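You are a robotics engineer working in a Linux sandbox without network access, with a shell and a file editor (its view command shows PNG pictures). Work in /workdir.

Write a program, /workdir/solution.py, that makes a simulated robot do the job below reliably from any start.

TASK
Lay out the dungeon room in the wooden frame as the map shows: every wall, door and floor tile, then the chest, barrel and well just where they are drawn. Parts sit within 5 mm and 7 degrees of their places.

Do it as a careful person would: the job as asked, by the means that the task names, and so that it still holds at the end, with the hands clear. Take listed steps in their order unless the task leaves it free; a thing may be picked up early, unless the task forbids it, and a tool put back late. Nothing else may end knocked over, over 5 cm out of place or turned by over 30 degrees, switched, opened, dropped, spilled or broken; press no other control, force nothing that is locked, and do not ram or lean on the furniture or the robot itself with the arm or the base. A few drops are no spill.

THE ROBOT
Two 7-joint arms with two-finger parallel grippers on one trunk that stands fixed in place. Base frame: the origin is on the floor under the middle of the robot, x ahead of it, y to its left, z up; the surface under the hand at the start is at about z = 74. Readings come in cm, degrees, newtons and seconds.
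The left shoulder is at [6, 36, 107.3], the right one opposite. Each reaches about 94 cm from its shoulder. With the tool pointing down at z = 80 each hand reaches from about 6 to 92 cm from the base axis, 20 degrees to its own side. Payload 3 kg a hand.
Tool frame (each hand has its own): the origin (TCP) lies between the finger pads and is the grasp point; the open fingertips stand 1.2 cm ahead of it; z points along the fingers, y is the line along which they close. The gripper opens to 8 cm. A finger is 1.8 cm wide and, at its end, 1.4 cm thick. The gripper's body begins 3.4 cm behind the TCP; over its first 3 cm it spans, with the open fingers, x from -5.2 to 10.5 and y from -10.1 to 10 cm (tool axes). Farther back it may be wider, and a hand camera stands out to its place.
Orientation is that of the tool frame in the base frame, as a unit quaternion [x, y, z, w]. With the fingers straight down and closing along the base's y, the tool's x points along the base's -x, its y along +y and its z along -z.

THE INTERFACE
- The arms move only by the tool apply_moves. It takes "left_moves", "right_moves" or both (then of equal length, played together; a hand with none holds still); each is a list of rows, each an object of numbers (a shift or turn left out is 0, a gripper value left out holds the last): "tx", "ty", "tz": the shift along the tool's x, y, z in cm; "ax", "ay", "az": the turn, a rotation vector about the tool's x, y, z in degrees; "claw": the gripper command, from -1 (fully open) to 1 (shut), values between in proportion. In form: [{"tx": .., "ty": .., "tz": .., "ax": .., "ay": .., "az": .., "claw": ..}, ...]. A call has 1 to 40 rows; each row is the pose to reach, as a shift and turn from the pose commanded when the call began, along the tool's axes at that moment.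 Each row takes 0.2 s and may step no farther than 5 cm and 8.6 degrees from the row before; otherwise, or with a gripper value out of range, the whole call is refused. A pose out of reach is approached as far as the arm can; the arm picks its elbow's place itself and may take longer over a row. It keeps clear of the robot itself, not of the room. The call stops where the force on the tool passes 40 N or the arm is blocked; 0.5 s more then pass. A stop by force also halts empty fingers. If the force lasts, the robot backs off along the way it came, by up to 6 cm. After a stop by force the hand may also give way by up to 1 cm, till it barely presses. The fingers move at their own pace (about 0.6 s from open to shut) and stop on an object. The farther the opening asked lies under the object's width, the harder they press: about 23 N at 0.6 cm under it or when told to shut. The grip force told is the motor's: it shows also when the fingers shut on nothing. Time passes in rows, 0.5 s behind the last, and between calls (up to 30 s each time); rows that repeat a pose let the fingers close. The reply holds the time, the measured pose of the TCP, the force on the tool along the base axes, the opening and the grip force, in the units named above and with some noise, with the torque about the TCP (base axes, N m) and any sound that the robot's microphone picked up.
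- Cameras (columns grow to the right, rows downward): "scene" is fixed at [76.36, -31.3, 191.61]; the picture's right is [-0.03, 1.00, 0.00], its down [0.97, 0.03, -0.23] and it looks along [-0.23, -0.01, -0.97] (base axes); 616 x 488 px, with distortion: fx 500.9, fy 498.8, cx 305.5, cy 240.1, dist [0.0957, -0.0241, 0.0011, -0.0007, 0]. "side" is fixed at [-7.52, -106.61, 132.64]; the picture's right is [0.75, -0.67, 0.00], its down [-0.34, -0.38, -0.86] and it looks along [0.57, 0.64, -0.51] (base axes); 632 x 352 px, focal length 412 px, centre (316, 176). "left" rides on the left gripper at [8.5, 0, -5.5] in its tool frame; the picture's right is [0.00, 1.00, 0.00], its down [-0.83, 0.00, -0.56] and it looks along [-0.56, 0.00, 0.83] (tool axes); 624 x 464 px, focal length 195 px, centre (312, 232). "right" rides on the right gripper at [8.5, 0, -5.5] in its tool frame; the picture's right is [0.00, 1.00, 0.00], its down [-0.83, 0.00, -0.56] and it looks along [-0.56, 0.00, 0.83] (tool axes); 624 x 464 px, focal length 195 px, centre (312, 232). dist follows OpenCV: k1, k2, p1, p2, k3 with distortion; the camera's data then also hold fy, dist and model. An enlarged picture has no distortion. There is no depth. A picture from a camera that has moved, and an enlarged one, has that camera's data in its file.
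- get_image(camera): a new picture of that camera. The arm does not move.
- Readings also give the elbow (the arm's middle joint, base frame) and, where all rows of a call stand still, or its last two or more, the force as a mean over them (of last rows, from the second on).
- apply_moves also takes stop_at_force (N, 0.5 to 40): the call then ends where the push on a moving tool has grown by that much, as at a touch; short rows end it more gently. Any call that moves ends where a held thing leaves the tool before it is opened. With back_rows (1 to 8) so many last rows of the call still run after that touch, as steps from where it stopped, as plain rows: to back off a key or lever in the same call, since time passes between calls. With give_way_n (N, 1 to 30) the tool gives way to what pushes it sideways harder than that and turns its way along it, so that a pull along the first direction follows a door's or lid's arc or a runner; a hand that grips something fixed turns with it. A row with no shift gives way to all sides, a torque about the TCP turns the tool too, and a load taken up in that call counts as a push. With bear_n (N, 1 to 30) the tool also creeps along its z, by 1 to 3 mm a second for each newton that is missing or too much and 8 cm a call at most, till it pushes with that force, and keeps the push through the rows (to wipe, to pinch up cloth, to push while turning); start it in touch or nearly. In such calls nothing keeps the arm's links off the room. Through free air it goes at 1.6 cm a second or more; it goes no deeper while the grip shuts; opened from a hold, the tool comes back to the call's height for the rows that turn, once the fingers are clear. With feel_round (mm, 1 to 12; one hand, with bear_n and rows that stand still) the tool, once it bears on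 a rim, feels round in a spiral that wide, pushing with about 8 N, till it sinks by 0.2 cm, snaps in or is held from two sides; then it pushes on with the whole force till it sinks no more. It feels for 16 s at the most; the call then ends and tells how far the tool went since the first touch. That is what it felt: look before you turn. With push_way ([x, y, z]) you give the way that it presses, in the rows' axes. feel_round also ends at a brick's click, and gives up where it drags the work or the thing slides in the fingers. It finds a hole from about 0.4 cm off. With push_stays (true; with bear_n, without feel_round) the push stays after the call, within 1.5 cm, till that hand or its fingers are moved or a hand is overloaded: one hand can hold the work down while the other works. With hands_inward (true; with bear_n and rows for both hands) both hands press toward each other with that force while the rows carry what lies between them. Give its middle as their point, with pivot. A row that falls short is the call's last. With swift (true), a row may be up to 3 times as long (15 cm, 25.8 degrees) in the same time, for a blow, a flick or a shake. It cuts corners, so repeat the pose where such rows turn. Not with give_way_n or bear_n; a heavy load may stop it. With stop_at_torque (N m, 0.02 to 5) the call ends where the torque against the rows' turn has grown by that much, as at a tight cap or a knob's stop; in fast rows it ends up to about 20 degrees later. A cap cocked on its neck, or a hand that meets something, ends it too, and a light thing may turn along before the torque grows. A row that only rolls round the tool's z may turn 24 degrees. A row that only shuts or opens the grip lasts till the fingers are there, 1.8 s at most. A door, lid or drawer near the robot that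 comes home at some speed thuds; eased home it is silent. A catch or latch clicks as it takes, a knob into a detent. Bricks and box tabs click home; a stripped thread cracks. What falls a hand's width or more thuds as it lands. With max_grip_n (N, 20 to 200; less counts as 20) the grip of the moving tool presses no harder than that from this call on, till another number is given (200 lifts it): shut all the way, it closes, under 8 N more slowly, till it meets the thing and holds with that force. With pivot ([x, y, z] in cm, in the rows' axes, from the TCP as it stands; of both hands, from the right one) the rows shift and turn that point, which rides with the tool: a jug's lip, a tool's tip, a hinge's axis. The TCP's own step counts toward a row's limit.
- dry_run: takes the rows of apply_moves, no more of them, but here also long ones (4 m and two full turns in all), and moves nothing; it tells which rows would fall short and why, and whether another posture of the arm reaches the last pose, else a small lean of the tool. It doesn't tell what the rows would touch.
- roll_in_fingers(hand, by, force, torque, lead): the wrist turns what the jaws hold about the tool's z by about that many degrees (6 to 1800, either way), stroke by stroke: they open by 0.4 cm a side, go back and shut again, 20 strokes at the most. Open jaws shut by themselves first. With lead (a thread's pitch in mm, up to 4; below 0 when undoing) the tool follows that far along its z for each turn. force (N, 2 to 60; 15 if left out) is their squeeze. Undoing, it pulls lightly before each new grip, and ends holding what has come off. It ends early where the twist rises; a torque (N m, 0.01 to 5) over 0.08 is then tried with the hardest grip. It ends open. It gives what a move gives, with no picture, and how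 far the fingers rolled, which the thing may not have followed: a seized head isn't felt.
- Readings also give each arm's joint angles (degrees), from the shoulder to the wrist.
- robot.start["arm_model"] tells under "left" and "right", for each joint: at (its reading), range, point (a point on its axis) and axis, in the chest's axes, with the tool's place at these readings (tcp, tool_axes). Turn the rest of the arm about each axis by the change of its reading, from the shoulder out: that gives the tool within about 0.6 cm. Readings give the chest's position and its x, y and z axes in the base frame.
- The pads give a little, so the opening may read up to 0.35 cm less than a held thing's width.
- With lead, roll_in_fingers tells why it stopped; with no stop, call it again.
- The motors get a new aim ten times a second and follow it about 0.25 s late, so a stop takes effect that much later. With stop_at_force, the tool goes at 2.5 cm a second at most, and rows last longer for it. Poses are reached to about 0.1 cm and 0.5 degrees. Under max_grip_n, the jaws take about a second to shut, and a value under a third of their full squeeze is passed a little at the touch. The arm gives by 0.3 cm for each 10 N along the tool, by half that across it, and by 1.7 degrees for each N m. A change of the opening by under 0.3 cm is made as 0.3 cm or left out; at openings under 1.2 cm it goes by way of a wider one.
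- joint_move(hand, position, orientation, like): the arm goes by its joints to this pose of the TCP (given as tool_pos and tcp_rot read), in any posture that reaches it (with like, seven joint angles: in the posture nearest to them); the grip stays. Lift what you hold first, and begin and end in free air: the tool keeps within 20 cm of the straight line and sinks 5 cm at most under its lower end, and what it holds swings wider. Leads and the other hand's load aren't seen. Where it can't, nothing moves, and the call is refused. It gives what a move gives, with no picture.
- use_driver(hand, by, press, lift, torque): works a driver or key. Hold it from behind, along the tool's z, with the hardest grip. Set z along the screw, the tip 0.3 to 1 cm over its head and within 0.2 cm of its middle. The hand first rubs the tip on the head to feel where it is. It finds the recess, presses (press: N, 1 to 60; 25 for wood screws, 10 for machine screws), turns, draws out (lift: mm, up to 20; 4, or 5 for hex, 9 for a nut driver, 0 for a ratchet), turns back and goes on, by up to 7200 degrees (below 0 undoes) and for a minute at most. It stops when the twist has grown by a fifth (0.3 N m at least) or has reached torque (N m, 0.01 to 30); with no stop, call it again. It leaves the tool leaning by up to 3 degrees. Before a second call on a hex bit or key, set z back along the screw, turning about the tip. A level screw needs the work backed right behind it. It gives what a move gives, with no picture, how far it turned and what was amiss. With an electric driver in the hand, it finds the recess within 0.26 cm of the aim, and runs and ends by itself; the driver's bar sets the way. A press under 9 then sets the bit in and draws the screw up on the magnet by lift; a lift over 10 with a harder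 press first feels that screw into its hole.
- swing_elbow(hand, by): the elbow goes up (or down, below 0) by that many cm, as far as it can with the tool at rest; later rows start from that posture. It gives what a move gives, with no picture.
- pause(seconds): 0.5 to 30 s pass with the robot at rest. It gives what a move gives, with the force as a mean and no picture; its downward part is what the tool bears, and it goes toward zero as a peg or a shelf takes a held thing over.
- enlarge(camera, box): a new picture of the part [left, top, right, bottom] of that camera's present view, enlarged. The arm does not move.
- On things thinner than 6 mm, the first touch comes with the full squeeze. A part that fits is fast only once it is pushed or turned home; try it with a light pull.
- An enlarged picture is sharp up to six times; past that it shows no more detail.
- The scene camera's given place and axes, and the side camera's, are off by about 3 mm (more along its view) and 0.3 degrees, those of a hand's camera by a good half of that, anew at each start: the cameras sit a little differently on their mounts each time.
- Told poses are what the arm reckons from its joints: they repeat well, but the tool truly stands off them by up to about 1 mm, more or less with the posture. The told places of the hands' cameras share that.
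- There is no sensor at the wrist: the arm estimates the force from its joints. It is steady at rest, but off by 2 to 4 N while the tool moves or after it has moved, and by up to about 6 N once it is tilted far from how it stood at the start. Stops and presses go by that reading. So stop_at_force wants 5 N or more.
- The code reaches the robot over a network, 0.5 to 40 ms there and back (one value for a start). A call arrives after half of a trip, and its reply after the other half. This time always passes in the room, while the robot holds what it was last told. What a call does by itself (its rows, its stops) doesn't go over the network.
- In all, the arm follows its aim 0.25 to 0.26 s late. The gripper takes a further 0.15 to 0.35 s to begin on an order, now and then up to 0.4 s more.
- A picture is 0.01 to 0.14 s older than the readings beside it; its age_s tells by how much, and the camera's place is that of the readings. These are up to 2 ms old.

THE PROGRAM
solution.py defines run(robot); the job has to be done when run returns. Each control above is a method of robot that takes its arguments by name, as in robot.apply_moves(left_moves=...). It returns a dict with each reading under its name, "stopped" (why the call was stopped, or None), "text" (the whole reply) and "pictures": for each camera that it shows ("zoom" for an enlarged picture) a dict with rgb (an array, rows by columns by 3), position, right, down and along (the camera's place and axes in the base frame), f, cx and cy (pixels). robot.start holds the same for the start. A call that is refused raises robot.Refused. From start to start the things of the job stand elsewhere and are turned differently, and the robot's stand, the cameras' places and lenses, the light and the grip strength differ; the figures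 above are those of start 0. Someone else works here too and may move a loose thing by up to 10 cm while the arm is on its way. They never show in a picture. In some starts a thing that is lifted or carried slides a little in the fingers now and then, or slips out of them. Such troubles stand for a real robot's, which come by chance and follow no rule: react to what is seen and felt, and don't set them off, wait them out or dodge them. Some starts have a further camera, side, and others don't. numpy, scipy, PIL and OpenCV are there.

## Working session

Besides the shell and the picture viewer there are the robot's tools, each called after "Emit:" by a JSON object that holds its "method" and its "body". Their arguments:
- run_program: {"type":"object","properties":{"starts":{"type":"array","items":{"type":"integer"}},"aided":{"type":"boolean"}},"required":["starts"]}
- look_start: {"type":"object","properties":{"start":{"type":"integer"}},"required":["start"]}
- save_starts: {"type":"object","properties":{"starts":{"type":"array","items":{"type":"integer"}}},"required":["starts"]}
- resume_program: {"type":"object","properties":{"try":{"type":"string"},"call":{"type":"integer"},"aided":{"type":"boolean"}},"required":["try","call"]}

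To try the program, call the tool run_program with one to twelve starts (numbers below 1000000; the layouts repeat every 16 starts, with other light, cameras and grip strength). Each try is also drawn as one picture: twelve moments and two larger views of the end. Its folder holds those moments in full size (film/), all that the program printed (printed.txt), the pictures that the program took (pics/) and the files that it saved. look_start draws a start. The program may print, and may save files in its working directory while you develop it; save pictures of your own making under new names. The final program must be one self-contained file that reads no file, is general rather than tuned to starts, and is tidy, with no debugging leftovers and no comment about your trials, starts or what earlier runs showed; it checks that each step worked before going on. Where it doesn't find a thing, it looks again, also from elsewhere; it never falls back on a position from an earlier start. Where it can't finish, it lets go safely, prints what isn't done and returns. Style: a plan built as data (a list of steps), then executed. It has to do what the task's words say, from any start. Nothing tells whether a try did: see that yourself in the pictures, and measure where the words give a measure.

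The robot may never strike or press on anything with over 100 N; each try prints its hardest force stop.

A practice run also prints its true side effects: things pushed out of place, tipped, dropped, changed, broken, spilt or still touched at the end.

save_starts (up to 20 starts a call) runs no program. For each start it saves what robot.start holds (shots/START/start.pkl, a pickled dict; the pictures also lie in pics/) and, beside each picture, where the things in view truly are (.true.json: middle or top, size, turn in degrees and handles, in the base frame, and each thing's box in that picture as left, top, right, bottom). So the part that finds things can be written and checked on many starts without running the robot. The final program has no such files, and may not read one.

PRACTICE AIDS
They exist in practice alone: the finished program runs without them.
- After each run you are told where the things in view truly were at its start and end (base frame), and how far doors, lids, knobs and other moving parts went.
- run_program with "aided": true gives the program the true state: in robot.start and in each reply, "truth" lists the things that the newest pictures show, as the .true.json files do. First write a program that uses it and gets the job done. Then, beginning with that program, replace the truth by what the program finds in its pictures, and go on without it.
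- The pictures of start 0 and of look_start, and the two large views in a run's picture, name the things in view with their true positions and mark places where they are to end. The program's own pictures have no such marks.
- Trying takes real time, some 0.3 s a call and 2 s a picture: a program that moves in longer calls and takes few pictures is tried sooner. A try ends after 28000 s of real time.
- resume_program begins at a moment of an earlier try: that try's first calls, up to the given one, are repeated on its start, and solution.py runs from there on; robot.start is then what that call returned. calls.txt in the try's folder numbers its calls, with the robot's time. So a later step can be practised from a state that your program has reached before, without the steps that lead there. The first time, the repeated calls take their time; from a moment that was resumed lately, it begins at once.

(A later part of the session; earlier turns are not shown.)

View /workdir/dev/a.png

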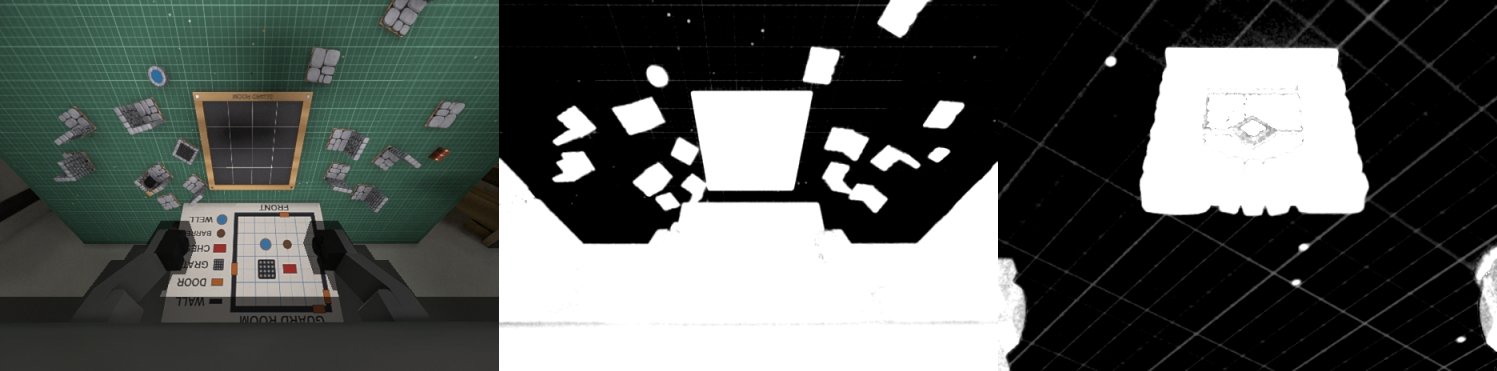

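```bash
cd /workdir && ls -la . src dev runs && cat src/a_base.py src/b_models.py
```

```text
.:
total 60
drwxr-xr-x  8 agent agent  4096 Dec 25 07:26 .
drwxr-xr-x 22 root  root   4096 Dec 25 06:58 ..
drwxr-xr-x  2 agent agent  4096 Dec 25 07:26 dev
drwxr-xr-x  2 agent agent  4096 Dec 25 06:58 pics
drwxr-xr-x  5 agent agent  4096 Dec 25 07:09 runs
drwxr-xr-x 18 agent agent  4096 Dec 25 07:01 shots
-rw-r--r--  1 agent agent 28528 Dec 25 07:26 solution.py
drwxr-xr-x  2 agent agent  4096 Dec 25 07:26 src
drwxr-xr-x  3 agent agent  4096 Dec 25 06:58 start0

dev:
total 15144
drwxr-xr-x 2 agent agent    4096 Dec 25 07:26 .
drwxr-xr-x 8 agent agent    4096 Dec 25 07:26 ..
-rw-r--r-- 1 agent agent  438303 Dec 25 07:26 a.png
-rw-r--r-- 1 agent agent 2559043 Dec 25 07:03 b.png
-rw-r--r-- 1 agent agent     240 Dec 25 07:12 cal0.npy
-rw-r--r-- 1 agent agent    1961 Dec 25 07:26 collect.py
-rw-r--r-- 1 agent agent   26567 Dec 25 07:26 core.py
-rw-r--r-- 1 agent agent    2536 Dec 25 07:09 head.py
-rw-r--r-- 1 agent agent    2355 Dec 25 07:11 lib.py
-rw-r--r-- 1 agent agent 3201859 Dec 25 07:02 m0.png
-rw-r--r-- 1 agent agent 3038454 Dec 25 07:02 m1.png
-rw-r--r-- 1 agent agent 3084672 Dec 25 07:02 m2.png
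-rw-r--r-- 1 agent agent 3076806 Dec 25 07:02 m3.png
-rw-r--r-- 1 agent agent     846 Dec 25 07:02 mont.py
-rw-r--r-- 1 agent agent     613 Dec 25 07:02 stats.py
-rw-r--r-- 1 agent agent     498 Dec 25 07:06 stats2.py
-rw-r--r-- 1 agent agent    1061 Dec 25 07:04 t1.py
-rw-r--r-- 1 agent agent    2752 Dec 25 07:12 t2.py
-rw-r--r-- 1 agent agent    1055 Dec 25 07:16 t3.py
-rw-r--r-- 1 agent agent    1831 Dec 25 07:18 t4.py
-rw-r--r-- 1 agent agent    2671 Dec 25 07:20 t5.py
-rw-r--r-- 1 agent agent     900 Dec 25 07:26 t6.py
-rw-r--r-- 1 agent agent     572 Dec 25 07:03 tile.py

runs:
total 20
drwxr-xr-x 5 agent agent 4096 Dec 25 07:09 .
drwxr-xr-x 8 agent agent 4096 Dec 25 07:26 ..
drwxr-xr-x 4 agent agent 4096 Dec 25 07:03 002_start0
drwxr-xr-x 4 agent agent 4096 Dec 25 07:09 003_start0
drwxr-xr-x 4 agent agent 4096 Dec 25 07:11 004_start0

src:
total 44
drwxr-xr-x 2 agent agent 4096 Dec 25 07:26 .
drwxr-xr-x 8 agent agent 4096 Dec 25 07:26 ..
-rw-r--r-- 1 agent agent 3357 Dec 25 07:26 a_base.py
-rw-r--r-- 1 agent agent 4774 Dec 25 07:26 b_models.py
-rw-r--r-- 1 agent agent 4309 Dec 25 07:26 c_arm.py
-rw-r--r-- 1 agent agent 6220 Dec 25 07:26 d_view.py
-rw-r--r-- 1 agent agent 7907 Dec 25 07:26 e_frame.py
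"""Lay out the dungeon room in the wooden frame as the map shows it.

The right hand does the work and its camera does the looking. The program measures the frame,
reads the map, builds a list of steps from it and executes them, checking each one by sight.
Lengths are in cm, angles in degrees, poses are 4 x 4 matrices in the base frame.
"""

import itertools
from dataclasses import dataclass, field
from functools import cached_property

import cv2
import numpy as np
from scipy.ndimage import gaussian_filter1d
from scipy.optimize import least_squares
from scipy.spatial.transform import Rotation


class Trouble(Exception):
    """A step went wrong in a way that a new look and a new attempt may mend."""


class Stuck(Exception):
    """The job cannot go on."""


# ---------------------------------------------------------------------------- geometry

UP = np.array([0.0, 0.0, 1.0])


def shifted(x=0.0, y=0.0, z=0.0, turn=(0.0, 0.0, 0.0)):
    """A pose from a shift and a rotation vector."""
    pose = np.eye(4)
    pose[:3, :3] = cv2.Rodrigues(np.radians(np.asarray(turn, float)))[0]
    pose[:3, 3] = x, y, z
    return pose


def upright(x=0.0, y=0.0, z=0.0, yaw=0.0):
    return shifted(x, y, z, (0.0, 0.0, yaw))


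def raised(pose, height):
    return shifted(z=height) @ pose


def inverse(pose):
    back = np.eye(4)
    back[:3, :3] = pose[:3, :3].T
    back[:3, 3] = -pose[:3, 3] @ pose[:3, :3]
    return back


def carried(pose, points):
    return np.asarray(points) @ pose[:3, :3].T + pose[:3, 3]


def turn_of(pose):
    return Rotation.from_matrix(pose[:3, :3]).as_rotvec(degrees=True)


def yaw_of(pose):
    return np.degrees(np.arctan2(pose[1, 0] - pose[0, 1], pose[0, 0] + pose[1, 1]))


def tilt_of(pose):
    return np.degrees(np.arccos(np.clip(pose[2, 2], -1, 1)))


def wrapped(angle, period=360.0):
    return (angle + period / 2) % period - period / 2


def length(vector):
    return np.linalg.norm(vector, axis=-1)


def unit(vector):
    return vector / (length(vector)[..., None] + 1e-12)


def spaced(low, high, step):
    return np.linspace(low, high, int(np.ceil((high - low) / step - 1e-9)) + 1)


def lattice(*axes):
    return np.stack(np.meshgrid(*axes, indexing="ij"), -1).reshape(-1, len(axes))


def box(xs, ys, zs):
    """A box as its lowest and its highest corner."""
    return np.array([sorted(xs), sorted(ys), sorted(zs)], float).T


def corners(block, bevel=0.0):
    """The vertices of a box whose edges are bevelled."""
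    if not bevel:
        return lattice(*block.T)
    insets = [np.outer([1, -1], 1 - axis) * bevel for axis in np.eye(3)]
    return np.vstack([lattice(*(block + inset).T) for inset in insets])


def surface(block, step):
    points = lattice(*(spaced(low, high, step) for low, high in block.T))
    return points[(np.isclose(points, block[0]) | np.isclose(points, block[1])).any(1)]


def gap_to_boxes(points, blocks):
    """The least distance from the points to any of the boxes; negative inside."""
    if not len(points):
        return np.inf
    beyond = np.maximum(blocks[:, None, 0] - points, points - blocks[:, None, 1])
    return (length(np.maximum(beyond, 0)) + np.minimum(beyond.max(-1), 0)).min()


def revolved(profile):
    angles = np.radians(np.arange(0, 360, 15))
    return np.array([(r * np.cos(a), r * np.sin(a), z) for r, z in profile for a in angles])


# ---------------------------------------------------------------------------- the things

CELLS = 4
CELL = 5.17                 # pitch of the frame's grid
FRAME_INNER = 10.35         # half widths of the frame; its origin is the middle of its floor
FRAME_OUTER = 11.95
FRAME_FLOOR = 0.97          # above the table
RIM = 0.6                   # above the frame's floor
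PLAN_SIDE = 24.1            # the square plan on the map; the map's origin is its middle
BOARD = box((-14.3, 27.9), (-15.1, 15.1), (-0.5, 0.0))
TABLE_ABOUT = 74.0

TILE = 5.08
HALF = TILE / 2
PAVING = 0.9
WALL_TOP = 5.9
WALL_MIDDLE = 1.95
WALL_THICK = 1.08

PLATE = box((-HALF, HALF), (-HALF, HALF), (0.0, 0.25))
FLOOR = box((-HALF, HALF), (-HALF, HALF), (0.0, PAVING))
NORTH_WALL = box((-HALF, HALF), (1.41, 2.49), (0.0, WALL_TOP))
WEST_WALL = box((-2.49, -1.41), (-HALF, HALF), (0.0, WALL_TOP))
STONES = box((-2.5, 2.5), (-2.5, 2.5), (0.1, PAVING))
NORTH_STONES = box((-2.47, 2.47), (1.41, 2.49), (0.6, WALL_TOP))
WEST_STONES = box((-2.49, -1.41), (-2.47, 2.47), (0.6, WALL_TOP))


@dataclass(eq=False)
class Form:
    """The shape of a piece, with its origin under its middle."""
    name: str
    blocks: list            # boxes that enclose it
    solids: list            # convex parts that make its outline in a picture
    period: float           # the least turn about the vertical that leaves it alike; 0 if round
    pinches: list           # how it is best held: (x, y, z of the TCP, closing direction, width)

    @cached_property
    def points(self):
        return np.vstack([surface(block, 0.65) for block in self.blocks])

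    @cached_property
    def height(self):
        return max(block[1, 2] for block in self.blocks)


PAVED = [corners(PLATE), corners(STONES, 0.2)]
FLAT = Form("flat", [FLOOR], PAVED, 90, [(0, 0, 1.4, 0, TILE), (0, 0, 1.4, 90, TILE)])
STRAIGHT = Form("straight", [FLOOR, NORTH_WALL], PAVED + [corners(NORTH_STONES, 0.15)], 360,
                [(0, WALL_MIDDLE, 5.1, 90, WALL_THICK)])
CORNER = Form("corner", [FLOOR, NORTH_WALL, WEST_WALL],
              STRAIGHT.solids + [corners(WEST_STONES, 0.15)], 360,
              [(0.4, WALL_MIDDLE, 5.1, 90, WALL_THICK), (-WALL_MIDDLE, -0.4, 5.1, 0, WALL_THICK)])
LID = [(x, 0.9 * np.cos(a), 1.2 + 0.9 * np.sin(a))
       for x in (-1.45, 1.45) for a in np.linspace(0, np.pi, 9)]
CHEST = Form("chest", [box((-1.45, 1.45), (-0.9, 0.9), (0, 2.1))],
             [np.vstack([lattice((-1.45, 1.45), (-0.9, 0.9), (0,)), LID])], 180,
             [(0, 0, 1.95, 0, 2.9), (0, 0, 1.95, 90, 1.8)])
BARREL = Form("barrel", [box((-1, 1), (-1, 1), (0, 2.5))],
              [revolved([(0.8, 0), (0.95, 0.6), (1.0, 1.25), (0.95, 1.9), (0.8, 2.5)])], 0,
              [(0, 0, 2.0, turn, 2.0) for turn in range(0, 180, 30)])
WELL = Form("well", [box((-1.4, 1.4), (-1.4, 1.4), (0, 1.8))],
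            [revolved([(1.3, 0), (1.4, 0.2), (1.4, 1.6), (1.28, 1.8)])], 0,
            [(0, 0, 1.95, turn, 2.8) for turn in range(0, 180, 30)])

FORMS = {"flagstone": FLAT, "grate": FLAT, "wall": STRAIGHT, "door": STRAIGHT,
         "corner": CORNER, "door corner": CORNER, "chest": CHEST, "barrel": BARREL, "well": WELL}
PROPS = ("chest", "barrel", "well")


@dataclass(eq=False)
class Piece:
    kind: str
    pose: np.ndarray

    @property
    def form(self):
        return FORMS[self.kind]

    @property
    def place(self):
        return self.pose[:3, 3]

    @property
    def points(self):
        return carried(self.pose, self.form.points)

    @property
    def solids(self):
        return [carried(self.pose, solid) for solid in self.form.solids]


# ---------------------------------------------------------------------------- the hand

TIP = 1.2                   # the fingertips stand this far ahead of the TCP
WIDE_OPEN = 8.0
FINGERS_DOWN = shifted(turn=(0, 180, 0))
HAND_BODY = [box((-2.1, 2.1), (-9.4, 9.4), (-11.6, -3.4)),
             box((-2.1, 2.1), (-10.2, 10.2), (-11.6, -4.1)),
             box((7.2, 10.9), (-1.5, 1.5), (-8.5, -4.9)),
             box((2.0, 8.0), (-0.7, 0.7), (-10.0, -6.7)),
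             box((-5.3, -2.1), (-2.0, 2.0), (-8.3, -4.4)),
             box((-3.0, 3.0), (-9.0, 9.0), (-15.5, -11.0)),
             box((-4.3, 4.3), (-4.3, 4.3), (-26.0, -11.0))]


def finger_boxes(opening):
    parts = [(0.95, 0.0, 1.45, -0.65, TIP), (1.05, 0.8, 2.0, -1.5, -0.6),
             (1.1, 1.05, 2.55, -3.4, -1.5)]
    return [box((-half, half), (side * (opening / 2 + inner), side * (opening / 2 + outer)), span)
            for half, inner, outer, *span in parts for side in (-1, 1)]


def hand_pose(place, yaw=0.0, lean=0.0):
    """Fingers down; at yaw 0 the camera is on the robot's side and a lean lifts the fingers away."""
    return upright(*place, yaw) @ FINGERS_DOWN @ shifted(turn=(0, -lean, 0))
```

```bash
cd /workdir && cat src/c_arm.py src/d_view.py
```

```text
class Arm:
    """Moves one hand to poses in the base frame."""

    UPPER, LOWER = 32.66, 39.28         # from the shoulder to the elbow, and on to the wrist
    WRIST_BACK, WRIST_ASIDE = 20.7, 8.8
    ROLL_MIDDLE, ROLL_RANGE = 45.0, 153.0

    def __init__(self, robot, hand):
        self.robot, self.hand = robot, hand
        chest = np.array(robot.start["chest position"])
        self.shoulder = chest + robot.start["arm_model"][hand]["point"][1]
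        self.note(robot.start)

    def note(self, reply):
        self.pose = np.eye(4)
        self.pose[:3, :3] = Rotation.from_quat(reply[self.hand + "_tcp_rot"]).as_matrix()
        self.pose[:3, 3] = reply[self.hand + "_tool_pos"]
        self.opening = reply[self.hand + "_opening"]
        self.joints = reply[self.hand + "_joint angles"]
        self.reply = reply
        return reply["stopped"]

    def bearing(self, place):
        return np.degrees(np.arctan2(place[1] - self.shoulder[1], place[0] - self.shoulder[0]))

    def around(self, radius, bearing, z):
        """The point at this distance and bearing from the shoulder."""
        return carried(upright(*self.shoulder[:2], z, bearing), (radius, 0.0, 0.0))

    def angles(self, pose):
        """The hand's lean as a level rotation vector, and its yaw as the last joint can wind it."""
        turn = pose @ FINGERS_DOWN
        middle = self.bearing(pose[:3, 3]) + self.ROLL_MIDDLE
        yaw = middle + wrapped(yaw_of(turn) - middle)
        return np.r_[turn_of(turn @ upright(yaw=-yaw))[:2], yaw]

    def wrist(self, pose):
        back = carried(pose, (0.0, 0.0, -self.WRIST_BACK))
        inward = self.shoulder - back
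        return back + self.WRIST_ASIDE * unit(inward - pose[:3, 2] * (inward @ pose[:3, 2]))

    def stretch_left(self, pose):
        return self.UPPER + self.LOWER - length(self.wrist(pose) - self.shoulder)

    def roll_left(self, pose):
        roll = self.angles(pose)[2] - self.bearing(pose[:3, 3]) - self.ROLL_MIDDLE
        return self.ROLL_RANGE - abs(roll)

    def path(self, start, goal, step=4.5):
        """Poses on the straight way from start to goal, close enough to be rows."""
        first, last = self.angles(start), self.angles(goal)
        shift = goal[:3, 3] - start[:3, 3]
        count = int(np.ceil(max(length(shift) / step, length(last - first) / 7.8, 1)))
        poses = []
        for part in np.arange(1, count + 1) / count:
            lean_x, lean_y, yaw = first + (last - first) * part
            leaning = shifted(*(start[:3, 3] + shift * part), (lean_x, lean_y, 0.0))
            poses.append(leaning @ upright(yaw=yaw) @ FINGERS_DOWN)
        return poses

    def rows(self, poses, opening=None):
        rows = []
        for pose in poses:
            step = inverse(self.pose) @ pose
            values = np.r_[step[:3, 3], turn_of(step)].tolist()
            rows.append(dict(zip(("tx", "ty", "tz", "ax", "ay", "az"), values)))
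            if opening is not None:
                rows[-1]["claw"] = float(np.clip(1 - 2 * opening / WIDE_OPEN, -1, 1))
        return {self.hand + "_moves": rows}

    def move(self, *goals, opening=None, step=4.5, **options):
        """Go through the goals, resting briefly at each. Returns why it stopped early, or None."""
        poses, start = [], self.pose
        for goal in goals:
            poses += self.path(start, goal, step) + [goal]
            start = goal
        for first in range(0, len(poses), 40):
            batch = poses[first:first + 40]
            stopped = self.note(self.robot.apply_moves(**self.rows(batch, opening), **options))
            miss = inverse(batch[-1]) @ self.pose
            if stopped:
                return stopped
            if length(miss[:3, 3]) > 0.4 or length(turn_of(miss)) > 2.0:
                return "fell short"
        return None

    def grip(self, opening):
        rows = self.rows([self.pose], opening)
        return self.note(self.robot.apply_moves(**rows))

    def square_elbow(self):
        """Bring the elbow back over the arm's line if it has wandered to one side."""
        across = unit(np.cross(self.wrist(self.pose) - self.shoulder, UP))
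        if abs((self.reply[self.hand + "_elbow"] - self.shoulder) @ across) > 7.0:
            self.note(self.robot.swing_elbow(hand=self.hand, by=15))


# ---------------------------------------------------------------------------- pictures

def sample(layer, pixels, outside=0.0):
    """The layer's values at pixel positions of any shape."""
    flat = np.asarray(pixels, np.float32).reshape(-1, 2)
    padded = np.zeros((-(-max(len(flat), 1) // 1024) * 1024, 2), np.float32)
    padded[:len(flat)] = np.clip(flat, -1e4, 1e4)
    values = cv2.remap(layer, padded.reshape(-1, 1024, 2), None, cv2.INTER_LINEAR,
                       borderValue=(outside,) * 3)
    values = values.reshape(-1, *layer.shape[2:])[:len(flat)]
    return values.reshape(np.shape(pixels)[:-1] + layer.shape[2:])


def blurred(layer, sigma):
    return cv2.GaussianBlur(layer, (0, 0), sigma)


def disc(radius):
    return cv2.getStructuringElement(cv2.MORPH_ELLIPSE, (2 * int(radius) + 1,) * 2)


def blobs(mask, least_area):
    """The connected parts of a mask, largest first."""
    count, labels, stats, _ = cv2.connectedComponentsWithStats(mask.astype(np.uint8))
    order = sorted(range(1, count), key=lambda label: -stats[label, 4])
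    return [labels == label for label in order if stats[label, 4] >= least_area]


def camera_pose(picture):
    pose = np.eye(4)
    pose[:3] = np.column_stack([picture[key] for key in ("right", "down", "along", "position")])
    return pose


class View:
    """A picture of the hand camera, with the geometry to measure in it."""

    def __init__(self, picture, eye, opening):
        self.rgb = np.asarray(picture["rgb"], np.float32)
        self.size = np.array(self.rgb.shape[1::-1])
        self.focal = picture["f"]
        self.centre = np.array([picture["cx"], picture["cy"]]) - 0.5
        self.told = camera_pose(picture)
        self.hand = self.told @ inverse(eye.mount)
        self.pose = self.told @ eye.correction
        self.opening = opening

    @property
    def place(self):
        return self.pose[:3, 3]

    def depth(self, points):
        return (points - self.place) @ self.pose[:3, 2]

    def project(self, points):
        local = (points - self.place) @ self.pose[:3, :3]
        return self.focal * local[..., :2] / np.maximum(local[..., 2:], 0.2) + self.centre

    def rays(self, pixels):
        return np.insert((pixels - self.centre) / self.focal, 2, 1.0, axis=-1) @ self.pose[:3, :3].T

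    def on_level(self, pixels, z):
        rays = self.rays(pixels)
        return self.place + rays * ((z - self.place[2]) / np.minimum(rays[..., 2:], -0.02))

    def scale(self, point):
        """Pixels per cm at this point."""
        return self.focal / max(self.depth(point), 1.0)

    def cover(self, solids):
        """The mask of the pixels on which these convex bodies lie."""
        mask = np.zeros(self.rgb.shape[:2], np.uint8)
        for solid in solids:
            if (self.depth(solid) > 0.2).any():
                hull = cv2.convexHull(self.project(solid).astype(np.float32))
                cv2.fillConvexPoly(mask, np.round(hull * 16).astype(np.int32), 1, shift=4)
        return mask

    @cached_property
    def clear(self):
        """1 where the hand does not hide the scene."""
        grow = np.array([[-0.15], [0.15]])
        parts = finger_boxes(self.opening) + [box((-2.1, 2.1), (-10.2, 10.2), (-7.0, -3.4))]
        hidden = self.cover([carried(self.hand, corners(part + grow)) for part in parts])
        return 1 - hidden.astype(np.float32)

    @cached_property
    def logs(self):
        return np.log(blurred(self.rgb, 0.8) + 6).transpose(2, 0, 1)

    @cached_property
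    def solid(self):
        """0 on the green mat and 1 on anything else, with soft edges."""
        red, green, blue = self.logs
        greenness = green - (red + blue) / 2
        likely = (greenness > 0.15) & (green - red > 0.22)
        level = np.median(greenness[likely]) if likely.mean() > 0.05 else 0.29
        margin = np.minimum.reduce([greenness - level + 0.14, 0.7 * (green - red - 0.14),
                                    green - blue + 0.02])
        solid = np.clip(0.5 - margin / 0.2, 0, 1).astype(np.float32)
        count, labels, stats, _ = cv2.connectedComponentsWithStats((solid < 0.5).astype(np.uint8),
                                                                   connectivity=4)
        # Doors are dark green, so dark green islands count as solid.
        shade = np.bincount(labels.ravel(), green.ravel(), count) / np.maximum(stats[:, 4], 1)
        small = stats[:, 4] < 0.06 * solid.size
        islands = (small & (shade < np.log(50))) | (stats[:, 4] < 25)
        islands[0] = False
        solid[cv2.dilate(islands[labels].astype(np.uint8), disc(1)) > 0] = 1
        return solid

    def across(self, layer, pixels, normals, reach):
        """Profiles of a layer through the pixels, along their normals, in half pixels."""
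        steps = np.arange(-np.ceil(reach), np.ceil(reach) + 0.1, 0.5)
        return steps, sample(layer, pixels[:, None] + steps[:, None] * normals[:, None], np.nan)


class Eye:
    """The camera on a hand. Its told pose is a little off; correction makes up for that."""

    def __init__(self, robot, arm):
        self.robot, self.arm = robot, arm
        self.whole = robot.start["pictures"][arm.hand]
        self.mount = inverse(arm.pose) @ camera_pose(self.whole)
        self.correction = np.eye(4)

    def look(self, points=None):
        """A picture, enlarged to the given points or to all that lies beyond the fingers."""
        size = np.array(self.whole["rgb"].shape[1::-1])
        if points is None:
            low, high = size * (0.165, 0.0), size * (0.835, 0.67)
        else:
            local = carried(inverse(self.arm.pose @ self.mount), points)
            pixels = self.whole["f"] * local[:, :2] / np.maximum(local[:, 2:], 0.2)
            pixels += self.whole["cx"], self.whole["cy"]
            half = size / 2 * np.clip((np.ptp(pixels, axis=0) / size).max(), 1 / 6, 1)
            middle = np.clip((pixels.min(0) + pixels.max(0)) / 2, half, size - half)
            low, high = middle - half, middle + half
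        bounds = np.round(np.r_[low, high]).astype(int).tolist()
        reply = self.robot.enlarge(camera=self.arm.hand, box=bounds)
        return View(reply["pictures"]["zoom"], self, self.arm.opening)
```

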